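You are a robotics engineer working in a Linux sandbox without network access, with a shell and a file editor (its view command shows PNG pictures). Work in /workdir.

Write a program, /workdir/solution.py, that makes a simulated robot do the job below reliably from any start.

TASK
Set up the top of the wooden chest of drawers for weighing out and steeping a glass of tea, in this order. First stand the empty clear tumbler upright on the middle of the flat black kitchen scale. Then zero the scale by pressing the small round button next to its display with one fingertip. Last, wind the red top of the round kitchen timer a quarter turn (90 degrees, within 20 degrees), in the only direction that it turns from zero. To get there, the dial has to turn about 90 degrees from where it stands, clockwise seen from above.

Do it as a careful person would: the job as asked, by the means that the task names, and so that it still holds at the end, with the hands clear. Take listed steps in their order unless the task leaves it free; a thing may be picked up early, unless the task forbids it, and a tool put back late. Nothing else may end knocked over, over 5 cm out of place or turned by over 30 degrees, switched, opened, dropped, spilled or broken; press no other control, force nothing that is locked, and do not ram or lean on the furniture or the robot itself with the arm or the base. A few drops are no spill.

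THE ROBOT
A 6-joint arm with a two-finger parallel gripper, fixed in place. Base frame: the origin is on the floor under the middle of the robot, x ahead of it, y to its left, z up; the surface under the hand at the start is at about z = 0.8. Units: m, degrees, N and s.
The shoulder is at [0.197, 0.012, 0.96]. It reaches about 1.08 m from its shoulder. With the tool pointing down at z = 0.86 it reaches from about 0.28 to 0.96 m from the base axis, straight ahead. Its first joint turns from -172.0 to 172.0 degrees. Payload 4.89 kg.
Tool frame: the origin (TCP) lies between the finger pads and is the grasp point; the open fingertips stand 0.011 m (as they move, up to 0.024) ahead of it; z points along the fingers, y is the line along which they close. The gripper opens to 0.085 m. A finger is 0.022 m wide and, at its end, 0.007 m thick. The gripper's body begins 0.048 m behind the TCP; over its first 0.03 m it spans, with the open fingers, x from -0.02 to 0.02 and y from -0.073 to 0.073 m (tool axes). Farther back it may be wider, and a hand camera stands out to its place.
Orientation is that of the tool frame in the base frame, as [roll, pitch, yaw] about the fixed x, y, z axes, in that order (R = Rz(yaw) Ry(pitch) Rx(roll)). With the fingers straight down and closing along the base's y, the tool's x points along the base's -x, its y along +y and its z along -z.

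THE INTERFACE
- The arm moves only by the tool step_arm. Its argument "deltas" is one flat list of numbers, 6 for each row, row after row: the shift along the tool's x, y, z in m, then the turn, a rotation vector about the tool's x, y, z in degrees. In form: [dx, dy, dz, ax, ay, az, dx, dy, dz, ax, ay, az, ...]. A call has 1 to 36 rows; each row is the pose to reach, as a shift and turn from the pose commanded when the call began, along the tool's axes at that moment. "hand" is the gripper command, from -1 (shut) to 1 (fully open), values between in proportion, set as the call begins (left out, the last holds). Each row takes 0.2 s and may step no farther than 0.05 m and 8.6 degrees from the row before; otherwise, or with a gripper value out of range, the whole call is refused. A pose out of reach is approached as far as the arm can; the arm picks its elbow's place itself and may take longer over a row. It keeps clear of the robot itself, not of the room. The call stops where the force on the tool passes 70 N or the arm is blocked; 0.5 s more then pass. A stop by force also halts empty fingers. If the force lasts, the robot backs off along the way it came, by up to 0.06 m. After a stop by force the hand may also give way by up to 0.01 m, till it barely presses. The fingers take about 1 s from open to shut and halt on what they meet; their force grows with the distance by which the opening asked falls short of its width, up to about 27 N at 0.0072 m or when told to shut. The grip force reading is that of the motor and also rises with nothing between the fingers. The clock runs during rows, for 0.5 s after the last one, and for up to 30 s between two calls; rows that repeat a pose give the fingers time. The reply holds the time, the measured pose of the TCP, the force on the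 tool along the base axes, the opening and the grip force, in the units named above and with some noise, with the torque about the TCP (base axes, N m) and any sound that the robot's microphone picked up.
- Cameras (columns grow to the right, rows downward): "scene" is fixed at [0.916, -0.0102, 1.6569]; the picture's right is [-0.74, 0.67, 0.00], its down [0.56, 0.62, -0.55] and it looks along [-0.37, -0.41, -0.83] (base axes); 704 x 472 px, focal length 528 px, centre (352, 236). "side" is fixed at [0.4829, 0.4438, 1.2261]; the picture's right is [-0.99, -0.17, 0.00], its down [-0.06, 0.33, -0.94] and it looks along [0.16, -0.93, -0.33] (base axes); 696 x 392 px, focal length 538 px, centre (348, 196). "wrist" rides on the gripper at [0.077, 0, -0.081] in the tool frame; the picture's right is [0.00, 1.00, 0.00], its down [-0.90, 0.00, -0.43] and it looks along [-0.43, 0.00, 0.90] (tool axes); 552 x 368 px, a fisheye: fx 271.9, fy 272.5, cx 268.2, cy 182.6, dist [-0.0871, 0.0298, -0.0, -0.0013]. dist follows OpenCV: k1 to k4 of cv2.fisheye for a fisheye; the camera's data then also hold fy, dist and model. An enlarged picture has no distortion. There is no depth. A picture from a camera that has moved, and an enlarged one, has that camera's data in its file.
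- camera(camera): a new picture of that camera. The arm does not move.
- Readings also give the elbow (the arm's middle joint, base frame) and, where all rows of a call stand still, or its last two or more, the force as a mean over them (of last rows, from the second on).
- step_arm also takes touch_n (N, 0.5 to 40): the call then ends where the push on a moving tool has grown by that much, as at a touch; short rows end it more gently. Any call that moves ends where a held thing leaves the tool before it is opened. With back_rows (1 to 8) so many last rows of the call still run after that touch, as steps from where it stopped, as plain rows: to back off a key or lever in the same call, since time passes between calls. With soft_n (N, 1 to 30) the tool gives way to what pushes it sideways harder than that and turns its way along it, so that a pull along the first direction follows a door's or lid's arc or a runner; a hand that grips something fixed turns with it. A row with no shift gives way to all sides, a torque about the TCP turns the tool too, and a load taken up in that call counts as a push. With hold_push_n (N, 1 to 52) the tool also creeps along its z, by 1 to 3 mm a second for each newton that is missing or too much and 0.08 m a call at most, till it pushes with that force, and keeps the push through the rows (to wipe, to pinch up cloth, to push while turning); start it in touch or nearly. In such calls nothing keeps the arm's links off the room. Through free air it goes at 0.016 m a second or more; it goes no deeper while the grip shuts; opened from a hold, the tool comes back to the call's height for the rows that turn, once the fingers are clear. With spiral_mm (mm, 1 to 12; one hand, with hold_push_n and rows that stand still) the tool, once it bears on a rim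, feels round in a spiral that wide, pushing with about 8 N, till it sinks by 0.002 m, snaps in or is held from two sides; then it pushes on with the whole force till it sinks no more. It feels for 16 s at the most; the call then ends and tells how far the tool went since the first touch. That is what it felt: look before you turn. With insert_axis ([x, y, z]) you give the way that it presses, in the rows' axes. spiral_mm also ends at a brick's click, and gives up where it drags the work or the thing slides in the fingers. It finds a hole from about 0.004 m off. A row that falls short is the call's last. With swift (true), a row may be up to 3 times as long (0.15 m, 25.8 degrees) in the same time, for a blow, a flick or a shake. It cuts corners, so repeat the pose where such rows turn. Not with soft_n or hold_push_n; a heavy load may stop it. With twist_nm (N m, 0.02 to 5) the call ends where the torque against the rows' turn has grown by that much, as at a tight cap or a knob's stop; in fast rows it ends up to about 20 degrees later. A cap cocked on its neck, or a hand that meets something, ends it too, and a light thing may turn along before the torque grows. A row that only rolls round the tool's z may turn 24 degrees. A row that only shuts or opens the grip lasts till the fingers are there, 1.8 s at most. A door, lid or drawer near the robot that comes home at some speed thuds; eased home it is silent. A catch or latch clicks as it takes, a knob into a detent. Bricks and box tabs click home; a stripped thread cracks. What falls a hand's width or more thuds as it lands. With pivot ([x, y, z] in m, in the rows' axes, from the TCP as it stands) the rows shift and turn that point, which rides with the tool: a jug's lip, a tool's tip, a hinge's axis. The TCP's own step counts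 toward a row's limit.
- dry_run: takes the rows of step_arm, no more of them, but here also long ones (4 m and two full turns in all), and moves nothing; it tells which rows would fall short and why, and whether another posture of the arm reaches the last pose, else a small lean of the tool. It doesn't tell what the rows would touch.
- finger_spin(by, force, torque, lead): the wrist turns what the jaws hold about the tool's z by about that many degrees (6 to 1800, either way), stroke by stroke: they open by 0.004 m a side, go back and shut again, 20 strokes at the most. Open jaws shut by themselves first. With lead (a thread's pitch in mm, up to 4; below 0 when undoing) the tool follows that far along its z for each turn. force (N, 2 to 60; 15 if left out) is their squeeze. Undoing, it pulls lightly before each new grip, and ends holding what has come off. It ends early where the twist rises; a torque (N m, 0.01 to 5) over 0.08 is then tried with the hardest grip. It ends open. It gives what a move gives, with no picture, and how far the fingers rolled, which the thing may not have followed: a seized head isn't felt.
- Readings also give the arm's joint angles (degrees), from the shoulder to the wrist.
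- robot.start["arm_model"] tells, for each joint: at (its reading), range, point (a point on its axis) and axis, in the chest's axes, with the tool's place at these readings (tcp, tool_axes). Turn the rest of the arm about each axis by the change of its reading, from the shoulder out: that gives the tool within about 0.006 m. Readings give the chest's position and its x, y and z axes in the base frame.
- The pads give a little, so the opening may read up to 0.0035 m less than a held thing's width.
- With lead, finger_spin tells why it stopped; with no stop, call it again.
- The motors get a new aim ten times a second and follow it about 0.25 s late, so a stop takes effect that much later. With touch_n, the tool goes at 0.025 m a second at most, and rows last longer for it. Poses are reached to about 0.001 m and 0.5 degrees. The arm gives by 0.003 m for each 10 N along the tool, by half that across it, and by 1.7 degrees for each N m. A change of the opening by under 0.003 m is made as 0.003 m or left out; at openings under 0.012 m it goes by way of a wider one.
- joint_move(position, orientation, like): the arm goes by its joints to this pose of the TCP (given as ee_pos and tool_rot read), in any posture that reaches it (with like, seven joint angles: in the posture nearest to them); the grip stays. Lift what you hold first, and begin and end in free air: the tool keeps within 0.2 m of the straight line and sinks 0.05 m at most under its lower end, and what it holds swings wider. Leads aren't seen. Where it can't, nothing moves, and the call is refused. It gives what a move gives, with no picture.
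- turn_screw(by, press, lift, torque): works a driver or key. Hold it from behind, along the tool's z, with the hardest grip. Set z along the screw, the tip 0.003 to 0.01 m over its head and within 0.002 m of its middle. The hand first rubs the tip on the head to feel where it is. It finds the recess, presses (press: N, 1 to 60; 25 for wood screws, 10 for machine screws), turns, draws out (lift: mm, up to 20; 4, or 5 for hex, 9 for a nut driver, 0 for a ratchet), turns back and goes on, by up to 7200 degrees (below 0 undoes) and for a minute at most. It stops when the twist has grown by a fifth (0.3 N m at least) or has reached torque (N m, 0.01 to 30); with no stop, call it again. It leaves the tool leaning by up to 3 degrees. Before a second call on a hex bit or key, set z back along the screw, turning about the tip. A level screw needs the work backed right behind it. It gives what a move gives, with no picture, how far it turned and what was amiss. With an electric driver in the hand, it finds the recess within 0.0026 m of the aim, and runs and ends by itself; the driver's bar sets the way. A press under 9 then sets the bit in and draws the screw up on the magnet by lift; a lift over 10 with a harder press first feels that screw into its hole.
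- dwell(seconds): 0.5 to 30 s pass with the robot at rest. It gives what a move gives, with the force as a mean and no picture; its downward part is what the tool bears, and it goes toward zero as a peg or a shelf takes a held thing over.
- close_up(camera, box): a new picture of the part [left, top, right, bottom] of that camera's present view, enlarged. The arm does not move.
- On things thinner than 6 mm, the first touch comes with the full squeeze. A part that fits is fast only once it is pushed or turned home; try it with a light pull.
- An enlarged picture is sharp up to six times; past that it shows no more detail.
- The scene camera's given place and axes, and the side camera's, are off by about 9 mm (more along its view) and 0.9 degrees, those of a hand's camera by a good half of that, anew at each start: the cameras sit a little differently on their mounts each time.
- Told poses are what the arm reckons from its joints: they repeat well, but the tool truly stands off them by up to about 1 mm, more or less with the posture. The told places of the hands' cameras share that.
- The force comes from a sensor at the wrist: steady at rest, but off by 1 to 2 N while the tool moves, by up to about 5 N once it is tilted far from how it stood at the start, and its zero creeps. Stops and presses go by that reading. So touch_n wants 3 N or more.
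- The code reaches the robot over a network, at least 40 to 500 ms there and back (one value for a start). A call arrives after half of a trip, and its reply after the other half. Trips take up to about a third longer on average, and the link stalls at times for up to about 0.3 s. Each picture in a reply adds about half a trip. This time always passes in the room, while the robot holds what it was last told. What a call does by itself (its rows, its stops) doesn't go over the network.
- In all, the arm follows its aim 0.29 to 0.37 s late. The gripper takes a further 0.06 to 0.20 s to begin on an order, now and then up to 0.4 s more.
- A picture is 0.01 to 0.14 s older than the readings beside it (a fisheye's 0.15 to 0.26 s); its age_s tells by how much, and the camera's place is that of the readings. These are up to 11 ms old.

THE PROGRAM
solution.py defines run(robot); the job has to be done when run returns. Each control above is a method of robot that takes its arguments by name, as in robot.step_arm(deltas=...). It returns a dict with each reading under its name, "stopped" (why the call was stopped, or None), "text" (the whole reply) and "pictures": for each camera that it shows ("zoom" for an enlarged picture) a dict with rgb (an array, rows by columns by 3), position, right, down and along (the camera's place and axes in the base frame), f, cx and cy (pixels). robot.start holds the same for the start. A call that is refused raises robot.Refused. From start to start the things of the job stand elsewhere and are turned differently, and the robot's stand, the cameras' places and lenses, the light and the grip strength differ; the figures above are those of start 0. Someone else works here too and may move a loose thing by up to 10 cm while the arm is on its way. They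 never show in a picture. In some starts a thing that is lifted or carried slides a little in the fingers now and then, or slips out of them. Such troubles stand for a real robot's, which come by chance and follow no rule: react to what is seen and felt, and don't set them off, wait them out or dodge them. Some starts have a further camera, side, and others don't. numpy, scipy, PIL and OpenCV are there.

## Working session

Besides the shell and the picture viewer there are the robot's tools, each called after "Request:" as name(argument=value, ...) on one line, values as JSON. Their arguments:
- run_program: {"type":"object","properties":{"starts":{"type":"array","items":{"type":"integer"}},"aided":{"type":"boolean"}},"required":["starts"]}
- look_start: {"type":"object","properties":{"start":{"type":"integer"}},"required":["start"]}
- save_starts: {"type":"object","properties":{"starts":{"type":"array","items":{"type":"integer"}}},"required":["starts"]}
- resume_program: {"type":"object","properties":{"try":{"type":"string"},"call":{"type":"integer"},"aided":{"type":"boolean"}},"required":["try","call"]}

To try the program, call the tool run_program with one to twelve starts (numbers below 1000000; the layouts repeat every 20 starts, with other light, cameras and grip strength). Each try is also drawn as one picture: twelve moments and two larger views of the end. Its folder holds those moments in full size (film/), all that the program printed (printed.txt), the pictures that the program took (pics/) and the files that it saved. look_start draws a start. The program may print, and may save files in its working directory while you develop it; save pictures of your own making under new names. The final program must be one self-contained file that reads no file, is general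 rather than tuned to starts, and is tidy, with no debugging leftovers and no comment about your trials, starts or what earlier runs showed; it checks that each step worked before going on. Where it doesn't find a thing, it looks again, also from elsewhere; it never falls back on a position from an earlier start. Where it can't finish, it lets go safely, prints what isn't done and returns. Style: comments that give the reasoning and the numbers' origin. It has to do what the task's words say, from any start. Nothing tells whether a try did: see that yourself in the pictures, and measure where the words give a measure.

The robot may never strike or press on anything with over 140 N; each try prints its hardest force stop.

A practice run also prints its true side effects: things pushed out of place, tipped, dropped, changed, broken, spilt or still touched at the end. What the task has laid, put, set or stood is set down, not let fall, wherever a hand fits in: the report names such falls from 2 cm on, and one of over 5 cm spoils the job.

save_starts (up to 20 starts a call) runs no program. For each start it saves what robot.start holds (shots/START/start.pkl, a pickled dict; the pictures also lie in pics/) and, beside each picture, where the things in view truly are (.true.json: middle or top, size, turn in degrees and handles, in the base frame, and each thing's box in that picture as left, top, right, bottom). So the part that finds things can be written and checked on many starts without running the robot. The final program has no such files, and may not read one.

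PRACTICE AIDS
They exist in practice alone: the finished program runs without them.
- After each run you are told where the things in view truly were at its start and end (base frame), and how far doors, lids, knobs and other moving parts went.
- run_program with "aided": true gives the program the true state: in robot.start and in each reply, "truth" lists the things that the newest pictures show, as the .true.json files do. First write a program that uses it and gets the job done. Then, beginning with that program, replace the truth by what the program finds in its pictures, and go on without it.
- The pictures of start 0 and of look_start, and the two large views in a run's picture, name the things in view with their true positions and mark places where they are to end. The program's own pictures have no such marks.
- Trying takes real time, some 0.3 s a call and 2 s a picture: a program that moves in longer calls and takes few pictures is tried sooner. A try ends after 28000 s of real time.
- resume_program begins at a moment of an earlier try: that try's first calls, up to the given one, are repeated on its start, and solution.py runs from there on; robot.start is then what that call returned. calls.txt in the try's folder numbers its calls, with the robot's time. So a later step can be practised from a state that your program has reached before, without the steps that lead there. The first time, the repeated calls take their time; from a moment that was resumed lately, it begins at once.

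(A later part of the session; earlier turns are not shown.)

Request:
run_program(starts=[100,101,102,103,104,105,106,107,108,109])

```text
start 100: the program ran to its end; ended at 208 s after 113 calls; force stops 0; side effects: none; picture: runs/022_start100/film.png
truly, at the start (base frame, m): tumbler middle [0.589, -0.305, 0.846], turned -71.0 degrees; kitchen scale pan top [0.753, -0.231, 0.818], turned -135.0 degrees; kitchen scale tare button middle [0.641, -0.196, 0.819], slid to -0.0 (shut 0.0, open 0.002); dial middle [0.942, -0.376, 0.848], turned to 0.0 degrees (shut 0.0, open 355.0); kitchen scale middle [0.74, -0.218, 0.809], turned -135.0 degrees
truly, at the end (base frame, m): tumbler middle [0.753, -0.231, 0.864], turned -71.0 degrees; kitchen scale tare button middle [0.641, -0.196, 0.819], slid to -0.0 (shut 0.0, open 0.002); dial middle [0.942, -0.377, 0.848], turned to 91.5 degrees (shut 0.0, open 355.0); kitchen timer middle [0.942, -0.377, 0.817], turned 33.0 degrees; rubber stamp middle [0.726, -0.459, 0.839], turned -135.0 degrees; kitchen scale middle [0.74, -0.218, 0.809], turned -135.0 degrees; ink pad middle [0.627, -0.529, 0.808], turned -135.0 degrees
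truly, parts that move: kitchen scale tare button slides from 0 (shut) to 2 (open) mm: -0 at the start, -0 to 1.7 on the way, -0 at the end; dial turns from 0 (shut) to 355 (open) degrees: 0 at the start, 0 to 92.7 on the way, 91.5 at the end; top chest drawer slides from 0 (shut) to 343 (open) mm: 0 at the start, 0 to 0 on the way, 0 at the end; second chest drawer slides from 0 (shut) to 343 (open) mm: 0 at the start, 0 to 0 on the way, 0 at the end
Done: stand the tumbler on the scale; it is 1 mm from the pan's middle and is being weighed.
Done: zero the scale; the display reads as it did with the pan empty.
Done: wind the timer; the dial has turned by 94 degrees.

start 101: the program ran to its end; ended at 189 s after 117 calls; force stops 0; side effects: none; picture: runs/022_start101/film.png
truly, at the start (base frame, m): tumbler middle [0.433, -0.362, 0.846], turned -127.0 degrees; kitchen scale pan top [0.627, -0.286, 0.818], turned -135.0 degrees; kitchen scale tare button middle [0.515, -0.252, 0.819], slid to -0.0 (shut 0.0, open 0.002); dial middle [0.827, -0.318, 0.848], turned to 0.0 degrees (shut 0.0, open 355.0); kitchen scale middle [0.615, -0.273, 0.809], turned -135.0 degrees
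truly, at the end (base frame, m): tumbler middle [0.628, -0.286, 0.864], turned -127.0 degrees; kitchen scale pan top [0.627, -0.286, 0.818], turned -135.0 degrees; kitchen scale tare button middle [0.515, -0.252, 0.819], slid to -0.0 (shut 0.0, open 0.002); dial middle [0.828, -0.318, 0.848], turned to 93.0 degrees (shut 0.0, open 355.0); kitchen timer middle [0.828, -0.318, 0.817], turned -163.0 degrees; kitchen scale middle [0.615, -0.273, 0.809], turned -135.0 degrees; rubber stamp middle [0.601, -0.514, 0.839], turned -135.0 degrees
truly, parts that move: kitchen scale tare button slides from 0 (shut) to 2 (open) mm: -0 at the start, -0 to 1.7 on the way, -0 at the end; dial turns from 0 (shut) to 355 (open) degrees: 0 at the start, 0 to 94.8 on the way, 93 at the end; top chest drawer slides from 0 (shut) to 343 (open) mm: 0 at the start, 0 to 0 on the way, 0 at the end; second chest drawer slides from 0 (shut) to 343 (open) mm: 0 at the start, 0 to 0 on the way, 0 at the end
Done: stand the tumbler on the scale; it is 0 mm from the pan's middle and is being weighed.
Done: zero the scale; the display reads as it did with the pan empty.
Done: wind the timer; the dial has turned by 94 degrees.

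start 102: the program ran to its end; ended at 170 s after 111 calls; force stops 0; side effects: none; picture: runs/022_start102/film.png
truly, at the start (base frame, m): tumbler middle [0.445, -0.475, 0.846], turned -1.0 degrees; kitchen scale pan top [0.727, -0.26, 0.818], turned -135.0 degrees; kitchen scale tare button middle [0.614, -0.226, 0.819], slid to -0.0 (shut 0.0, open 0.002); dial middle [0.813, -0.417, 0.848], turned to 0.0 degrees (shut 0.0, open 355.0); kitchen scale middle [0.714, -0.247, 0.809], turned -135.0 degrees
truly, at the end (base frame, m): tumbler middle [0.727, -0.26, 0.864], turned -1.0 degrees; kitchen scale pan top [0.727, -0.26, 0.818], turned -135.0 degrees; kitchen scale tare button middle [0.614, -0.226, 0.819], slid to -0.0 (shut 0.0, open 0.002); dial middle [0.814, -0.417, 0.848], turned to 93.5 degrees (shut 0.0, open 355.0); rubber stamp middle [0.7, -0.488, 0.839], turned -135.0 degrees; kitchen timer middle [0.814, -0.417, 0.817], turned -45.0 degrees; ink pad middle [0.601, -0.558, 0.808], turned -135.0 degrees; kitchen scale middle [0.714, -0.247, 0.809], turned -135.0 degrees; index card middle [0.46, -0.672, 0.8], turned -45.0 degrees; top chest drawer middle [0.401, -0.471, 0.679], slid to 0.0 (shut 0.0, open 0.343)
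truly, parts that move: kitchen scale tare button slides from 0 (shut) to 2 (open) mm: -0 at the start, -0 to 1.7 on the way, -0 at the end; dial turns from 0 (shut) to 355 (open) degrees: 0 at the start, 0 to 94.8 on the way, 93.5 at the end; top chest drawer slides from 0 (shut) to 343 (open) mm: 0 at the start, 0 to 0 on the way, 0 at the end; second chest drawer slides from 0 (shut) to 343 (open) mm: 0 at the start, 0 to 0 on the way, 0 at the end
Done: stand the tumbler on the scale; it is 1 mm from the pan's middle and is being weighed.
Done: zero the scale; the display reads as it did with the pan empty.
Done: wind the timer; the dial has turned by 92 degrees.

start 103: the program ran to its end; ended at 150 s after 111 calls; force stops 0; side effects: none; picture: runs/022_start103/film.png
truly, at the start (base frame, m): tumbler middle [0.547, -0.311, 0.846], turned 49.0 degrees; kitchen scale pan top [0.717, -0.25, 0.818], turned -135.0 degrees; kitchen scale tare button middle [0.605, -0.216, 0.819], slid to -0.0 (shut 0.0, open 0.002); dial middle [0.843, -0.395, 0.848], turned to 0.0 degrees (shut 0.0, open 355.0); microfibre cloth middle [0.282, -0.588, 0.803], its own corners [[0.277, -0.405, 0.803], [0.104, -0.584, 0.803], [0.284, -0.762, 0.803], [0.457, -0.582, 0.804]], 100% lying open; ink pad middle [0.591, -0.549, 0.808], turned -135.0 degrees; index card middle [0.46, -0.672, 0.8], turned -45.0 degrees; rubber stamp middle [0.69, -0.478, 0.839], turned -135.0 degrees; top chest drawer middle [0.401, -0.471, 0.679], slid to 0.0 (shut 0.0, open 0.343)
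truly, at the end (base frame, m): tumbler middle [0.718, -0.251, 0.864], turned 49.0 degrees; kitchen scale pan top [0.717, -0.25, 0.818], turned -135.0 degrees; kitchen scale tare button middle [0.605, -0.216, 0.819], slid to -0.0 (shut 0.0, open 0.002); dial middle [0.843, -0.395, 0.848], turned to 93.2 degrees (shut 0.0, open 355.0); rubber stamp middle [0.69, -0.478, 0.839], turned -135.0 degrees; kitchen timer middle [0.843, -0.395, 0.817], turned -56.0 degrees; kitchen scale middle [0.704, -0.238, 0.809], turned -135.0 degrees; ink pad middle [0.591, -0.549, 0.808], turned -135.0 degrees; index card middle [0.46, -0.672, 0.8], turned -45.0 degrees
truly, parts that move: kitchen scale tare button slides from 0 (shut) to 2 (open) mm: -0 at the start, -0 to 1.6 on the way, -0 at the end; dial turns from 0 (shut) to 355 (open) degrees: 0 at the start, 0 to 94.4 on the way, 93.2 at the end; top chest drawer slides from 0 (shut) to 343 (open) mm: 0 at the start, 0 to 0 on the way, 0 at the end; second chest drawer slides from 0 (shut) to 343 (open) mm: 0 at the start, 0 to 0 on the way, 0 at the end
Done: stand the tumbler on the scale; it is 1 mm from the pan's middle and is being weighed.
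Done: zero the scale; the display reads as it did with the pan empty.
Done: wind the timer; the dial has turned by 92 degrees.

start 104: the program ran to its end; ended at 187 s after 111 calls; force stops 0; side effects: none; picture: runs/022_start104/film.png
truly, at the start (base frame, m): tumbler middle [0.422, -0.243, 0.846], turned -40.0 degrees; kitchen scale pan top [0.652, -0.115, 0.818], turned -135.0 degrees; kitchen scale tare button middle [0.54, -0.08, 0.819], slid to -0.0 (shut 0.0, open 0.002); dial middle [0.73, -0.354, 0.848], turned to 0.0 degrees (shut 0.0, open 355.0); kitchen scale middle [0.639, -0.102, 0.809], turned -135.0 degrees
truly, at the end (base frame, m): tumbler middle [0.652, -0.114, 0.864], turned -40.0 degrees; kitchen scale pan top [0.652, -0.115, 0.818], turned -135.0 degrees; kitchen scale tare button middle [0.54, -0.08, 0.819], slid to -0.0 (shut 0.0, open 0.002); dial middle [0.73, -0.354, 0.848], turned to 92.3 degrees (shut 0.0, open 355.0); kitchen timer middle [0.73, -0.354, 0.817], turned 45.0 degrees; rubber stamp middle [0.625, -0.342, 0.839], turned -135.0 degrees; ink pad middle [0.526, -0.413, 0.808], turned -135.0 degrees; kitchen scale middle [0.639, -0.102, 0.809], turned -135.0 degrees; index card middle [0.46, -0.601, 0.8], turned -45.0 degrees; top chest drawer middle [0.401, -0.401, 0.679], slid to 0.0 (shut 0.0, open 0.343)
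truly, parts that move: kitchen scale tare button slides from 0 (shut) to 2 (open) mm: -0 at the start, -0 to 1.6 on the way, -0 at the end; dial turns from 0 (shut) to 355 (open) degrees: 0 at the start, 0 to 93.4 on the way, 92.3 at the end; top chest drawer slides from 0 (shut) to 343 (open) mm: 0 at the start, 0 to 0 on the way, 0 at the end; second chest drawer slides from 0 (shut) to 343 (open) mm: 0 at the start, 0 to 0 on the way, 0 at the end
Done: stand the tumbler on the scale; it is 1 mm from the pan's middle and is being weighed.
Done: zero the scale; the display reads as it did with the pan empty.
Done: wind the timer; the dial has turned by 94 degrees.

start 105: the program ran to its end; ended at 201 s after 117 calls; force stops 0; side effects: none; picture: runs/022_start105/film.png
truly, at the start (base frame, m): tumbler middle [0.488, -0.246, 0.846], turned 106.0 degrees; kitchen scale pan top [0.648, -0.181, 0.818], turned -135.0 degrees; kitchen scale tare button middle [0.535, -0.146, 0.819], slid to -0.0 (shut 0.0, open 0.002); dial middle [0.771, -0.274, 0.848], turned to 0.0 degrees (shut 0.0, open 355.0); kitchen scale middle [0.635, -0.168, 0.809], turned -135.0 degrees; kitchen timer middle [0.771, -0.274, 0.817], turned -166.0 degrees
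truly, at the end (base frame, m): tumbler middle [0.647, -0.18, 0.864], turned 110.0 degrees; kitchen scale pan top [0.648, -0.181, 0.818], turned -135.0 degrees; kitchen scale tare button middle [0.535, -0.146, 0.819], slid to -0.0 (shut 0.0, open 0.002); dial middle [0.771, -0.274, 0.848], turned to 91.8 degrees (shut 0.0, open 355.0); kitchen timer middle [0.771, -0.274, 0.817], turned -168.0 degrees; kitchen scale middle [0.635, -0.168, 0.809], turned -135.0 degrees; rubber stamp middle [0.621, -0.409, 0.839], turned -135.0 degrees
truly, parts that move: kitchen scale tare button slides from 0 (shut) to 2 (open) mm: -0 at the start, -0 to 1.6 on the way, -0 at the end; dial turns from 0 (shut) to 355 (open) degrees: 0 at the start, 0 to 93.8 on the way, 91.8 at the end; top chest drawer slides from 0 (shut) to 343 (open) mm: 0 at the start, 0 to 0 on the way, 0 at the end; second chest drawer slides from 0 (shut) to 343 (open) mm: 0 at the start, 0 to 0 on the way, 0 at the end
Done: stand the tumbler on the scale; it is 2 mm from the pan's middle and is being weighed.
Done: zero the scale; the display reads as it did with the pan empty.
Done: wind the timer; the dial has turned by 92 degrees.

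start 106: the program ran to its end; ended at 187 s after 116 calls; force stops 0; side effects: none; picture: runs/022_start106/film.png
truly, at the start (base frame, m): tumbler middle [0.503, -0.351, 0.846], turned -63.0 degrees; kitchen scale pan top [0.749, -0.211, 0.818], turned -135.0 degrees; kitchen scale tare button middle [0.636, -0.177, 0.819], slid to -0.0 (shut 0.0, open 0.002); dial middle [0.662, -0.342, 0.848], turned to 0.0 degrees (shut 0.0, open 355.0); microfibre cloth middle [0.317, -0.552, 0.803], its own corners [[0.313, -0.369, 0.803], [0.139, -0.549, 0.803], [0.319, -0.726, 0.803], [0.492, -0.546, 0.804]], 100% lying open; index card middle [0.495, -0.636, 0.8], turned -45.0 degrees; coaster middle [0.395, -0.762, 0.803], turned -45.0 degrees; ink pad middle [0.623, -0.509, 0.808], turned -135.0 degrees; top chest drawer middle [0.436, -0.436, 0.679], slid to 0.0 (shut 0.0, open 0.343); water bottle middle [0.261, -0.854, 0.906], turned -45.0 degrees; kitchen timer middle [0.662, -0.342, 0.817], turned -59.0 degrees; rubber stamp middle [0.722, -0.439, 0.839], turned -135.0 degrees
truly, at the end (base frame, m): tumbler middle [0.751, -0.212, 0.864], turned -63.0 degrees; kitchen scale pan top [0.749, -0.211, 0.818], turned -135.0 degrees; kitchen scale tare button middle [0.636, -0.177, 0.819], slid to -0.0 (shut 0.0, open 0.002); dial middle [0.662, -0.342, 0.848], turned to 93.2 degrees (shut 0.0, open 355.0); kitchen timer middle [0.662, -0.342, 0.817], turned -60.0 degrees; ink pad middle [0.623, -0.509, 0.808], turned -135.0 degrees; rubber stamp middle [0.722, -0.439, 0.839], turned -135.0 degrees; kitchen scale middle [0.736, -0.198, 0.809], turned -135.0 degrees; top chest drawer middle [0.436, -0.436, 0.679], slid to 0.0 (shut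 0.0, open 0.343); index card middle [0.495, -0.636, 0.8], turned -45.0 degrees; microfibre cloth middle [0.317, -0.552, 0.803], its own corners [[0.313, -0.369, 0.803], [0.139, -0.549, 0.803], [0.319, -0.726, 0.803], [0.492, -0.546, 0.804]], 100% lying open
truly, parts that move: kitchen scale tare button slides from 0 (shut) to 2 (open) mm: -0 at the start, -0 to 1.8 on the way, -0 at the end; dial turns from 0 (shut) to 355 (open) degrees: 0 at the start, 0 to 94.6 on the way, 93.2 at the end; top chest drawer slides from 0 (shut) to 343 (open) mm: 0 at the start, 0 to 0 on the way, 0 at the end; second chest drawer slides from 0 (shut) to 343 (open) mm: 0 at the start, 0 to 0 on the way, 0 at the end
Done: stand the tumbler on the scale; it is 1 mm from the pan's middle and is being weighed.
Done: zero the scale; the display reads as it did with the pan empty.
Done: wind the timer; the dial has turned by 94 degrees.

start 107: the program ran to its end; ended at 238 s after 120 calls; force stops 0; side effects: none; picture: runs/022_start107/film.png
truly, at the start (base frame, m): tumbler middle [0.512, -0.201, 0.846], turned -134.0 degrees; kitchen scale pan top [0.714, -0.2, 0.818], turned -135.0 degrees; kitchen scale tare button middle [0.601, -0.165, 0.819], slid to -0.0 (shut 0.0, open 0.002); dial middle [0.912, -0.336, 0.848], turned to 0.0 degrees (shut 0.0, open 355.0); kitchen scale middle [0.701, -0.187, 0.809], turned -135.0 degrees; rubber stamp middle [0.687, -0.428, 0.839], turned -135.0 degrees; ink pad middle [0.588, -0.498, 0.808], turned -135.0 degrees
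truly, at the end (base frame, m): tumbler middle [0.713, -0.199, 0.864], turned -135.0 degrees; kitchen scale pan top [0.714, -0.2, 0.818], turned -135.0 degrees; kitchen scale tare button middle [0.601, -0.165, 0.819], slid to -0.0 (shut 0.0, open 0.002); dial middle [0.913, -0.337, 0.848], turned to 91.6 degrees (shut 0.0, open 355.0); kitchen timer middle [0.913, -0.337, 0.817], turned -136.0 degrees; rubber stamp middle [0.687, -0.428, 0.839], turned -135.0 degrees; kitchen scale middle [0.701, -0.187, 0.809], turned -135.0 degrees; ink pad middle [0.588, -0.498, 0.808], turned -135.0 degrees
truly, parts that move: kitchen scale tare button slides from 0 (shut) to 2 (open) mm: -0 at the start, -0 to 1.8 on the way, -0 at the end; dial turns from 0 (shut) to 355 (open) degrees: 0 at the start, 0 to 93.3 on the way, 91.6 at the end; top chest drawer slides from 0 (shut) to 343 (open) mm: 0 at the start, 0 to 0 on the way, 0 at the end; second chest drawer slides from 0 (shut) to 343 (open) mm: 0 at the start, 0 to 0 on the way, 0 at the end
Done: stand the tumbler on the scale; it is 1 mm from the pan's middle and is being weighed.
Done: zero the scale; the display reads as it did with the pan empty.
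Done: wind the timer; the dial has turned by 92 degrees.

start 108: the program ran to its end; ended at 165 s after 111 calls; force stops 0; side effects: none; picture: runs/022_start108/film.png
truly, at the start (base frame, m): tumbler middle [0.427, -0.307, 0.846], turned -164.0 degrees; kitchen scale pan top [0.754, -0.216, 0.818], turned -135.0 degrees; kitchen scale tare button middle [0.641, -0.181, 0.819], slid to -0.0 (shut 0.0, open 0.002); dial middle [0.845, -0.338, 0.848], turned to 0.0 degrees (shut 0.0, open 355.0); kitchen scale middle [0.741, -0.203, 0.809], turned -135.0 degrees; rubber stamp middle [0.727, -0.444, 0.839], turned -135.0 degrees; ink pad middle [0.628, -0.514, 0.808], turned -135.0 degrees; kitchen timer middle [0.845, -0.338, 0.817], turned -8.0 degrees
truly, at the end (base frame, m): tumbler middle [0.753, -0.217, 0.864], turned -164.0 degrees; kitchen scale pan top [0.754, -0.216, 0.818], turned -135.0 degrees; kitchen scale tare button middle [0.641, -0.181, 0.819], slid to -0.0 (shut 0.0, open 0.002); dial middle [0.846, -0.338, 0.848], turned to 93.2 degrees (shut 0.0, open 355.0); kitchen timer middle [0.846, -0.338, 0.817], turned -10.0 degrees; rubber stamp middle [0.727, -0.444, 0.839], turned -135.0 degrees; kitchen scale middle [0.741, -0.203, 0.809], turned -135.0 degrees; ink pad middle [0.628, -0.514, 0.808], turned -135.0 degrees
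truly, parts that move: kitchen scale tare button slides from 0 (shut) to 2 (open) mm: -0 at the start, -0 to 1.6 on the way, -0 at the end; dial turns from 0 (shut) to 355 (open) degrees: 0 at the start, 0 to 94.2 on the way, 93.2 at the end; top chest drawer slides from 0 (shut) to 343 (open) mm: 0 at the start, 0 to 0 on the way, 0 at the end; second chest drawer slides from 0 (shut) to 343 (open) mm: 0 at the start, 0 to 0 on the way, 0 at the end
Done: stand the tumbler on the scale; it is 0 mm from the pan's middle and is being weighed.
Done: zero the scale; the display reads as it did with the pan empty.
Done: wind the timer; the dial has turned by 94 degrees.

start 109: the program ran to its end; ended at 184 s after 122 calls; force stops 0; side effects: none; picture: runs/022_start109/film.png
truly, at the start (base frame, m): tumbler middle [0.378, -0.327, 0.846], turned 177.0 degrees; kitchen scale pan top [0.631, -0.164, 0.818], turned -135.0 degrees; kitchen scale tare button middle [0.518, -0.129, 0.819], slid to -0.0 (shut 0.0, open 0.002); dial middle [0.837, -0.269, 0.848], turned to 0.0 degrees (shut 0.0, open 355.0)
truly, at the end (base frame, m): tumbler middle [0.631, -0.163, 0.864], turned 178.0 degrees; kitchen scale pan top [0.631, -0.164, 0.818], turned -135.0 degrees; kitchen scale tare button middle [0.518, -0.129, 0.819], slid to -0.0 (shut 0.0, open 0.002); dial middle [0.836, -0.27, 0.848], turned to 93.1 degrees (shut 0.0, open 355.0); kitchen timer middle [0.836, -0.27, 0.817], turned 127.0 degrees; kitchen scale middle [0.618, -0.151, 0.809], turned -135.0 degrees; rubber stamp middle [0.604, -0.392, 0.839], turned -135.0 degrees
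truly, parts that move: kitchen scale tare button slides from 0 (shut) to 2 (open) mm: -0 at the start, -0 to 1.6 on the way, -0 at the end; dial turns from 0 (shut) to 355 (open) degrees: 0 at the start, 0 to 94.7 on the way, 93.1 at the end; top chest drawer slides from 0 (shut) to 343 (open) mm: 0 at the start, 0 to 0 on the way, 0 at the end; second chest drawer slides from 0 (shut) to 343 (open) mm: 0 at the start, 0 to 0 on the way, 0 at the end
Done: stand the tumbler on the scale; it is 2 mm from the pan's middle and is being weighed.
Done: zero the scale; the display reads as it did with the pan empty.
Done: wind the timer; the dial has turned by 92 degrees.
```

```bash
cd /workdir && cmp solution.py dev/sol.py && echo same && wc -l solution.py && ls runs | tail -12
```

```text
same
1020 solution.py
021_start34
021_start35
022_start100
022_start101
022_start102
022_start103
022_start104
022_start105
022_start106
022_start107
022_start108
022_start109
```

Request:
run_program(starts=[110,111,112,113,114,115,116,117,118,119])

```text
start 110: the program ran to its end; ended at 176 s after 117 calls; force stops 0; side effects: none; picture: runs/023_start110/film.png
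truly, at the start (base frame, m): tumbler middle [0.517, -0.288, 0.846], turned 117.0 degrees; kitchen scale pan top [0.621, -0.154, 0.818], turned -135.0 degrees; kitchen scale tare button middle [0.508, -0.119, 0.819], slid to -0.0 (shut 0.0, open 0.002); dial middle [0.752, -0.391, 0.848], turned to 0.0 degrees (shut 0.0, open 355.0); kitchen scale middle [0.608, -0.141, 0.809], turned -135.0 degrees; rubber stamp middle [0.594, -0.382, 0.839], turned -135.0 degrees; ink pad middle [0.495, -0.452, 0.808], turned -135.0 degrees; kitchen timer middle [0.752, -0.391, 0.817], turned 151.0 degrees
truly, at the end (base frame, m): tumbler middle [0.621, -0.154, 0.864], turned 114.0 degrees; kitchen scale pan top [0.621, -0.154, 0.818], turned -135.0 degrees; kitchen scale tare button middle [0.508, -0.119, 0.819], slid to -0.0 (shut 0.0, open 0.002); dial middle [0.753, -0.391, 0.848], turned to 93.6 degrees (shut 0.0, open 355.0); kitchen timer middle [0.753, -0.391, 0.817], turned 150.0 degrees; rubber stamp middle [0.594, -0.382, 0.839], turned -135.0 degrees; kitchen scale middle [0.608, -0.141, 0.809], turned -135.0 degrees; ink pad middle [0.495, -0.452, 0.808], turned -135.0 degrees
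truly, parts that move: kitchen scale tare button slides from 0 (shut) to 2 (open) mm: -0 at the start, -0 to 1.7 on the way, -0 at the end; dial turns from 0 (shut) to 355 (open) degrees: 0 at the start, 0 to 95.4 on the way, 93.6 at the end; top chest drawer slides from 0 (shut) to 343 (open) mm: 0 at the start, 0 to 0 on the way, 0 at the end
Done: stand the tumbler on the scale; it is 1 mm from the pan's middle and is being weighed.
Done: zero the scale; the display reads as it did with the pan empty.
Done: wind the timer; the dial has turned by 92 degrees.

start 111: the program ran to its end; ended at 209 s after 111 calls; force stops 0; side effects: none; picture: runs/023_start111/film.png
truly, at the start (base frame, m): tumbler middle [0.479, -0.367, 0.846], turned 165.0 degrees; kitchen scale pan top [0.677, -0.21, 0.818], turned -135.0 degrees; kitchen scale tare button middle [0.565, -0.176, 0.819], slid to -0.0 (shut 0.0, open 0.002); dial middle [0.931, -0.353, 0.848], turned to 0.0 degrees (shut 0.0, open 355.0); kitchen scale middle [0.665, -0.198, 0.809], turned -135.0 degrees; rubber stamp middle [0.651, -0.438, 0.839], turned -135.0 degrees; ink pad middle [0.552, -0.509, 0.808], turned -135.0 degrees
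truly, at the end (base frame, m): tumbler middle [0.678, -0.21, 0.864], turned 165.0 degrees; kitchen scale pan top [0.677, -0.21, 0.818], turned -135.0 degrees; kitchen scale tare button middle [0.565, -0.176, 0.819], slid to -0.0 (shut 0.0, open 0.002); dial middle [0.932, -0.354, 0.848], turned to 90.3 degrees (shut 0.0, open 355.0); kitchen timer middle [0.932, -0.354, 0.817], turned 11.0 degrees; rubber stamp middle [0.651, -0.438, 0.839], turned -135.0 degrees; kitchen scale middle [0.665, -0.198, 0.809], turned -135.0 degrees; ink pad middle [0.552, -0.509, 0.808], turned -135.0 degrees
truly, parts that move: kitchen scale tare button slides from 0 (shut) to 2 (open) mm: -0 at the start, -0 to 1.5 on the way, -0 at the end; dial turns from 0 (shut) to 355 (open) degrees: 0 at the start, 0 to 91.5 on the way, 90.3 at the end; top chest drawer slides from 0 (shut) to 343 (open) mm: 0 at the start, 0 to 0 on the way, 0 at the end; second chest drawer slides from 0 (shut) to 343 (open) mm: 0 at the start, 0 to 0 on the way, 0 at the end
Done: stand the tumbler on the scale; it is 1 mm from the pan's middle and is being weighed.
Done: zero the scale; the display reads as it did with the pan empty.
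Done: wind the timer; the dial has turned by 94 degrees.

start 112: the program ran to its end; ended at 172 s after 111 calls; force stops 0; side effects: none; picture: runs/023_start112/film.png
truly, at the start (base frame, m): tumbler middle [0.524, -0.223, 0.846], turned 36.0 degrees; kitchen scale pan top [0.694, -0.149, 0.818], turned -135.0 degrees; kitchen scale tare button middle [0.581, -0.115, 0.819], slid to -0.0 (shut 0.0, open 0.002); dial middle [0.808, -0.308, 0.848], turned to 0.0 degrees (shut 0.0, open 355.0); ink pad middle [0.568, -0.447, 0.808], turned -135.0 degrees; rubber stamp middle [0.667, -0.377, 0.839], turned -135.0 degrees; kitchen scale middle [0.681, -0.136, 0.809], turned -135.0 degrees; kitchen timer middle [0.808, -0.308, 0.817], turned 12.0 degrees; top chest drawer middle [0.365, -0.436, 0.679], slid to 0.0 (shut 0.0, open 0.343); microfibre cloth middle [0.246, -0.552, 0.803], its own corners [[0.242, -0.369, 0.803], [0.069, -0.549, 0.803], [0.248, -0.726, 0.803], [0.421, -0.547, 0.804]], 100% lying open
truly, at the end (base frame, m): tumbler middle [0.694, -0.149, 0.864], turned 36.0 degrees; kitchen scale pan top [0.694, -0.149, 0.818], turned -135.0 degrees; kitchen scale tare button middle [0.581, -0.115, 0.819], slid to -0.0 (shut 0.0, open 0.002); dial middle [0.808, -0.309, 0.848], turned to 91.8 degrees (shut 0.0, open 355.0); kitchen timer middle [0.808, -0.309, 0.817], turned 8.0 degrees; rubber stamp middle [0.667, -0.377, 0.839], turned -135.0 degrees; kitchen scale middle [0.681, -0.136, 0.809], turned -135.0 degrees; ink pad middle [0.568, -0.447, 0.808], turned -135.0 degrees
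truly, parts that move: kitchen scale tare button slides from 0 (shut) to 2 (open) mm: -0 at the start, -0 to 1.7 on the way, -0 at the end; dial turns from 0 (shut) to 355 (open) degrees: 0 at the start, 0 to 93.7 on the way, 91.8 at the end; top chest drawer slides from 0 (shut) to 343 (open) mm: 0 at the start, 0 to 0 on the way, 0 at the end; second chest drawer slides from 0 (shut) to 343 (open) mm: 0 at the start, 0 to 0 on the way, 0 at the end
Done: stand the tumbler on the scale; it is 0 mm from the pan's middle and is being weighed.
Done: zero the scale; the display reads as it did with the pan empty.
Done: wind the timer; the dial has turned by 94 degrees.

start 113: the program ran to its end; ended at 206 s after 120 calls; force stops 0; side effects: none; picture: runs/023_start113/film.png
truly, at the start (base frame, m): tumbler middle [0.489, -0.301, 0.846], turned 141.0 degrees; kitchen scale pan top [0.559, -0.163, 0.818], turned -135.0 degrees; kitchen scale tare button middle [0.446, -0.128, 0.819], slid to -0.0 (shut 0.0, open 0.002); dial middle [0.617, -0.409, 0.848], turned to 0.0 degrees (shut 0.0, open 355.0); ink pad middle [0.433, -0.461, 0.808], turned -135.0 degrees; microfibre cloth middle [0.211, -0.588, 0.803], its own corners [[0.206, -0.405, 0.803], [0.033, -0.584, 0.803], [0.213, -0.762, 0.803], [0.386, -0.582, 0.804]], 100% lying open; rubber stamp middle [0.532, -0.39, 0.839], turned -135.0 degrees; index card middle [0.389, -0.672, 0.8], turned -45.0 degrees
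truly, at the end (base frame, m): tumbler middle [0.559, -0.161, 0.864], turned 139.0 degrees; kitchen scale pan top [0.559, -0.163, 0.818], turned -135.0 degrees; kitchen scale tare button middle [0.446, -0.128, 0.819], slid to -0.0 (shut 0.0, open 0.002); dial middle [0.617, -0.409, 0.848], turned to 92.8 degrees (shut 0.0, open 355.0); kitchen timer middle [0.617, -0.409, 0.817], turned 78.0 degrees; rubber stamp middle [0.532, -0.39, 0.839], turned -135.0 degrees; ink pad middle [0.433, -0.461, 0.808], turned -135.0 degrees; kitchen scale middle [0.546, -0.15, 0.809], turned -135.0 degrees; index card middle [0.389, -0.672, 0.8], turned -45.0 degrees; top chest drawer middle [0.33, -0.471, 0.679], slid to 0.0 (shut 0.0, open 0.343)
truly, parts that move: kitchen scale tare button slides from 0 (shut) to 2 (open) mm: -0 at the start, -0 to 1.7 on the way, -0 at the end; dial turns from 0 (shut) to 355 (open) degrees: 0 at the start, 0 to 93.7 on the way, 92.8 at the end; top chest drawer slides from 0 (shut) to 343 (open) mm: 0 at the start, 0 to 0 on the way, 0 at the end; second chest drawer slides from 0 (shut) to 343 (open) mm: 0 at the start, 0 to 0 on the way, 0 at the end
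Done: stand the tumbler on the scale; it is 2 mm from the pan's middle and is being weighed.
Done: zero the scale; the display reads as it did with the pan empty.
Done: wind the timer; the dial has turned by 94 degrees.

start 114: the program ran to its end; ended at 184 s after 111 calls; force stops 0; side effects: none; picture: runs/023_start114/film.png
truly, at the start (base frame, m): tumbler middle [0.441, -0.38, 0.846], turned -43.0 degrees; kitchen scale pan top [0.715, -0.248, 0.818], turned -135.0 degrees; kitchen scale tare button middle [0.602, -0.214, 0.819], slid to -0.0 (shut 0.0, open 0.002); dial middle [0.871, -0.331, 0.848], turned to 0.0 degrees (shut 0.0, open 355.0)
truly, at the end (base frame, m): tumbler middle [0.717, -0.249, 0.864], turned -43.0 degrees; kitchen scale pan top [0.715, -0.248, 0.818], turned -135.0 degrees; kitchen scale tare button middle [0.602, -0.214, 0.819], slid to -0.0 (shut 0.0, open 0.002); dial middle [0.871, -0.331, 0.848], turned to 93.7 degrees (shut 0.0, open 355.0); kitchen timer middle [0.871, -0.331, 0.817], turned 42.0 degrees; kitchen scale middle [0.702, -0.235, 0.809], turned -135.0 degrees; rubber stamp middle [0.688, -0.476, 0.839], turned -135.0 degrees; ink pad middle [0.589, -0.546, 0.808], turned -135.0 degrees
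truly, parts that move: kitchen scale tare button slides from 0 (shut) to 2 (open) mm: -0 at the start, -0 to 1.6 on the way, -0 at the end; dial turns from 0 (shut) to 355 (open) degrees: 0 at the start, 0 to 94.9 on the way, 93.7 at the end; top chest drawer slides from 0 (shut) to 343 (open) mm: 0 at the start, 0 to 0 on the way, 0 at the end; second chest drawer slides from 0 (shut) to 343 (open) mm: 0 at the start, 0 to 0 on the way, 0 at the end
Done: stand the tumbler on the scale; it is 1 mm from the pan's middle and is being weighed.
Done: zero the scale; the display reads as it did with the pan empty.
Done: wind the timer; the dial has turned by 94 degrees.

start 115: the program ran to its end; ended at 180 s after 111 calls; force stops 0; side effects: none; picture: runs/023_start115/film.png
truly, at the start (base frame, m): tumbler middle [0.375, -0.456, 0.846], turned 44.0 degrees; kitchen scale pan top [0.633, -0.237, 0.818], turned -135.0 degrees; kitchen scale tare button middle [0.52, -0.202, 0.819], slid to -0.0 (shut 0.0, open 0.002); dial middle [0.808, -0.298, 0.848], turned to 0.0 degrees (shut 0.0, open 355.0); kitchen scale middle [0.62, -0.224, 0.809], turned -135.0 degrees; kitchen timer middle [0.808, -0.298, 0.817], turned 42.0 degrees
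truly, at the end (base frame, m): tumbler middle [0.633, -0.237, 0.864], turned 42.0 degrees; kitchen scale pan top [0.633, -0.237, 0.818], turned -135.0 degrees; kitchen scale tare button middle [0.52, -0.202, 0.819], slid to -0.0 (shut 0.0, open 0.002); dial middle [0.808, -0.298, 0.848], turned to 92.9 degrees (shut 0.0, open 355.0); kitchen timer middle [0.808, -0.298, 0.817], turned 40.0 degrees; kitchen scale middle [0.62, -0.224, 0.809], turned -135.0 degrees; rubber stamp middle [0.606, -0.465, 0.839], turned -135.0 degrees; ink pad middle [0.507, -0.535, 0.808], turned -135.0 degrees
truly, parts that move: kitchen scale tare button slides from 0 (shut) to 2 (open) mm: -0 at the start, -0 to 1.7 on the way, -0 at the end; dial turns from 0 (shut) to 355 (open) degrees: 0 at the start, 0 to 94 on the way, 92.9 at the end; top chest drawer slides from 0 (shut) to 343 (open) mm: 0 at the start, 0 to 0 on the way, 0 at the end; second chest drawer slides from 0 (shut) to 343 (open) mm: 0 at the start, 0 to 0 on the way, 0 at the end
Done: stand the tumbler on the scale; it is 0 mm from the pan's middle and is being weighed.
Done: zero the scale; the display reads as it did with the pan empty.
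Done: wind the timer; the dial has turned by 94 degrees.

start 116: the program ran to its end; ended at 207 s after 111 calls; force stops 0; side effects: none; picture: runs/023_start116/film.png
truly, at the start (base frame, m): tumbler middle [0.422, -0.462, 0.846], turned 9.0 degrees; kitchen scale pan top [0.722, -0.255, 0.818], turned -135.0 degrees; kitchen scale tare button middle [0.61, -0.22, 0.819], slid to -0.0 (shut 0.0, open 0.002); dial middle [0.669, -0.397, 0.848], turned to 0.0 degrees (shut 0.0, open 355.0)
truly, at the end (base frame, m): tumbler middle [0.724, -0.257, 0.864], turned 9.0 degrees; kitchen scale pan top [0.722, -0.255, 0.818], turned -135.0 degrees; kitchen scale tare button middle [0.61, -0.22, 0.819], slid to -0.0 (shut 0.0, open 0.002); dial middle [0.669, -0.398, 0.848], turned to 91.5 degrees (shut 0.0, open 355.0); kitchen timer middle [0.669, -0.398, 0.817], turned -33.0 degrees; ink pad middle [0.596, -0.553, 0.808], turned -135.0 degrees; rubber stamp middle [0.695, -0.483, 0.839], turned -135.0 degrees; kitchen scale middle [0.709, -0.242, 0.809], turned -135.0 degrees; index card middle [0.46, -0.672, 0.8], turned -45.0 degrees; top chest drawer middle [0.401, -0.471, 0.679], slid to 0.0 (shut 0.0, open 0.343); microfibre cloth middle [0.282, -0.588, 0.803], its own corners [[0.277, -0.405, 0.803], [0.104, -0.584, 0.803], [0.284, -0.761, 0.803], [0.457, -0.582, 0.804]], 100% lying open
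truly, parts that move: kitchen scale tare button slides from 0 (shut) to 2 (open) mm: -0 at the start, -0 to 1.7 on the way, -0 at the end; dial turns from 0 (shut) to 355 (open) degrees: 0 at the start, 0 to 93.3 on the way, 91.5 at the end; top chest drawer slides from 0 (shut) to 343 (open) mm: 0 at the start, 0 to 0 on the way, 0 at the end; second chest drawer slides from 0 (shut) to 343 (open) mm: 0 at the start, 0 to 0 on the way, 0 at the end
Done: stand the tumbler on the scale; it is 2 mm from the pan's middle and is being weighed.
Done: zero the scale; the display reads as it did with the pan empty.
Done: wind the timer; the dial has turned by 93 degrees.

start 117: the program ran to its end; ended at 210 s after 119 calls; force stops 0; side effects: none; picture: runs/023_start117/film.png
truly, at the start (base frame, m): tumbler middle [0.535, -0.258, 0.846], turned 98.0 degrees; kitchen scale pan top [0.718, -0.181, 0.818], turned -135.0 degrees; kitchen scale tare button middle [0.606, -0.146, 0.819], slid to -0.0 (shut 0.0, open 0.002); dial middle [0.908, -0.284, 0.848], turned to 0.0 degrees (shut 0.0, open 355.0); microfibre cloth middle [0.352, -0.588, 0.803], its own corners [[0.348, -0.405, 0.803], [0.175, -0.584, 0.803], [0.355, -0.762, 0.803], [0.527, -0.582, 0.804]], 100% lying open; ink pad middle [0.592, -0.479, 0.808], turned -135.0 degrees; top chest drawer middle [0.471, -0.471, 0.679], slid to 0.0 (shut 0.0, open 0.343)
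truly, at the end (base frame, m): tumbler middle [0.718, -0.181, 0.864], turned 98.0 degrees; kitchen scale pan top [0.718, -0.181, 0.818], turned -135.0 degrees; kitchen scale tare button middle [0.606, -0.146, 0.819], slid to -0.0 (shut 0.0, open 0.002); dial middle [0.909, -0.284, 0.848], turned to 90.6 degrees (shut 0.0, open 355.0); kitchen timer middle [0.909, -0.284, 0.817], turned 136.0 degrees; kitchen scale middle [0.706, -0.168, 0.809], turned -135.0 degrees; rubber stamp middle [0.692, -0.409, 0.839], turned -135.0 degrees
truly, parts that move: kitchen scale tare button slides from 0 (shut) to 2 (open) mm: -0 at the start, -0 to 1.7 on the way, -0 at the end; dial turns from 0 (shut) to 355 (open) degrees: 0 at the start, 0 to 92.7 on the way, 90.6 at the end; top chest drawer slides from 0 (shut) to 343 (open) mm: 0 at the start, 0 to 0 on the way, 0 at the end; second chest drawer slides from 0 (shut) to 343 (open) mm: 0 at the start, 0 to 0 on the way, 0 at the end
Done: stand the tumbler on the scale; it is 1 mm from the pan's middle and is being weighed.
Done: zero the scale; the display reads as it did with the pan empty.
Done: wind the timer; the dial has turned by 91 degrees.

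start 118: the program ran to its end; ended at 163 s after 111 calls; force stops 0; side effects: none; picture: runs/023_start118/film.png
truly, at the start (base frame, m): tumbler middle [0.49, -0.276, 0.846], turned 63.0 degrees; kitchen scale pan top [0.627, -0.16, 0.818], turned -135.0 degrees; kitchen scale tare button middle [0.514, -0.125, 0.819], slid to -0.0 (shut 0.0, open 0.002); dial middle [0.726, -0.301, 0.848], turned to 0.0 degrees (shut 0.0, open 355.0); rubber stamp middle [0.6, -0.387, 0.839], turned -135.0 degrees; ink pad middle [0.501, -0.458, 0.808], turned -135.0 degrees; kitchen timer middle [0.726, -0.301, 0.817], turned -78.0 degrees; index card middle [0.46, -0.672, 0.8], turned -45.0 degrees; kitchen scale middle [0.614, -0.147, 0.809], turned -135.0 degrees; microfibre cloth middle [0.282, -0.588, 0.803], its own corners [[0.277, -0.405, 0.803], [0.104, -0.584, 0.803], [0.284, -0.761, 0.803], [0.457, -0.582, 0.804]], 100% lying open; top chest drawer middle [0.401, -0.471, 0.679], slid to 0.0 (shut 0.0, open 0.343)
truly, at the end (base frame, m): tumbler middle [0.627, -0.16, 0.864], turned 63.0 degrees; kitchen scale pan top [0.627, -0.16, 0.818], turned -135.0 degrees; kitchen scale tare button middle [0.514, -0.125, 0.819], slid to -0.0 (shut 0.0, open 0.002); dial middle [0.726, -0.302, 0.848], turned to 93.2 degrees (shut 0.0, open 355.0); rubber stamp middle [0.6, -0.387, 0.839], turned -135.0 degrees; kitchen timer middle [0.726, -0.302, 0.817], turned -79.0 degrees; kitchen scale middle [0.614, -0.147, 0.809], turned -135.0 degrees; ink pad middle [0.501, -0.458, 0.808], turned -135.0 degrees; top chest drawer middle [0.401, -0.471, 0.679], slid to 0.0 (shut 0.0, open 0.343); index card middle [0.46, -0.672, 0.8], turned -45.0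 degrees
truly, parts that move: kitchen scale tare button slides from 0 (shut) to 2 (open) mm: -0 at the start, -0 to 1.6 on the way, -0 at the end; dial turns from 0 (shut) to 355 (open) degrees: 0 at the start, 0 to 94.5 on the way, 93.2 at the end; top chest drawer slides from 0 (shut) to 343 (open) mm: 0 at the start, 0 to 0 on the way, 0 at the end; second chest drawer slides from 0 (shut) to 343 (open) mm: 0 at the start, 0 to 0 on the way, 0 at the end
Done: stand the tumbler on the scale; it is 1 mm from the pan's middle and is being weighed.
Done: zero the scale; the display reads as it did with the pan empty.
Done: wind the timer; the dial has turned by 92 degrees.

start 119: the program ran to its end; ended at 196 s after 122 calls; force stops 0; side effects: none; picture: runs/023_start119/film.png
truly, at the start (base frame, m): tumbler middle [0.382, -0.336, 0.846], turned 143.0 degrees; kitchen scale pan top [0.718, -0.18, 0.818], turned -135.0 degrees; kitchen scale tare button middle [0.605, -0.145, 0.819], slid to -0.0 (shut 0.0, open 0.002); dial middle [0.757, -0.338, 0.848], turned to 0.0 degrees (shut 0.0, open 355.0); microfibre cloth middle [0.282, -0.517, 0.803], its own corners [[0.277, -0.334, 0.803], [0.104, -0.514, 0.803], [0.284, -0.691, 0.803], [0.457, -0.511, 0.804]], 100% lying open; index card middle [0.46, -0.601, 0.8], turned -45.0 degrees; ink pad middle [0.592, -0.478, 0.808], turned -135.0 degrees; top chest drawer middle [0.401, -0.401, 0.679], slid to 0.0 (shut 0.0, open 0.343); coaster middle [0.359, -0.727, 0.803], turned -45.0 degrees; lid middle [0.225, -0.819, 1.01], turned -45.0 degrees
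truly, at the end (base frame, m): tumbler middle [0.719, -0.181, 0.864], turned 142.0 degrees; kitchen scale pan top [0.718, -0.18, 0.818], turned -135.0 degrees; kitchen scale tare button middle [0.605, -0.145, 0.819], slid to -0.0 (shut 0.0, open 0.002); dial middle [0.758, -0.339, 0.848], turned to 93.1 degrees (shut 0.0, open 355.0); kitchen scale middle [0.705, -0.167, 0.809], turned -135.0 degrees; kitchen timer middle [0.758, -0.339, 0.817], turned 142.0 degrees; rubber stamp middle [0.691, -0.408, 0.839], turned -135.0 degrees; ink pad middle [0.592, -0.478, 0.808], turned -135.0 degrees
truly, parts that move: kitchen scale tare button slides from 0 (shut) to 2 (open) mm: -0 at the start, -0 to 1.7 on the way, -0 at the end; dial turns from 0 (shut) to 355 (open) degrees: 0 at the start, 0 to 94.9 on the way, 93.1 at the end; top chest drawer slides from 0 (shut) to 343 (open) mm: 0 at the start, 0 to 0 on the way, 0 at the end
Done: stand the tumbler on the scale; it is 0 mm from the pan's middle and is being weighed.
Done: zero the scale; the display reads as it did with the pan empty.
Done: wind the timer; the dial has turned by 94 degrees.
```

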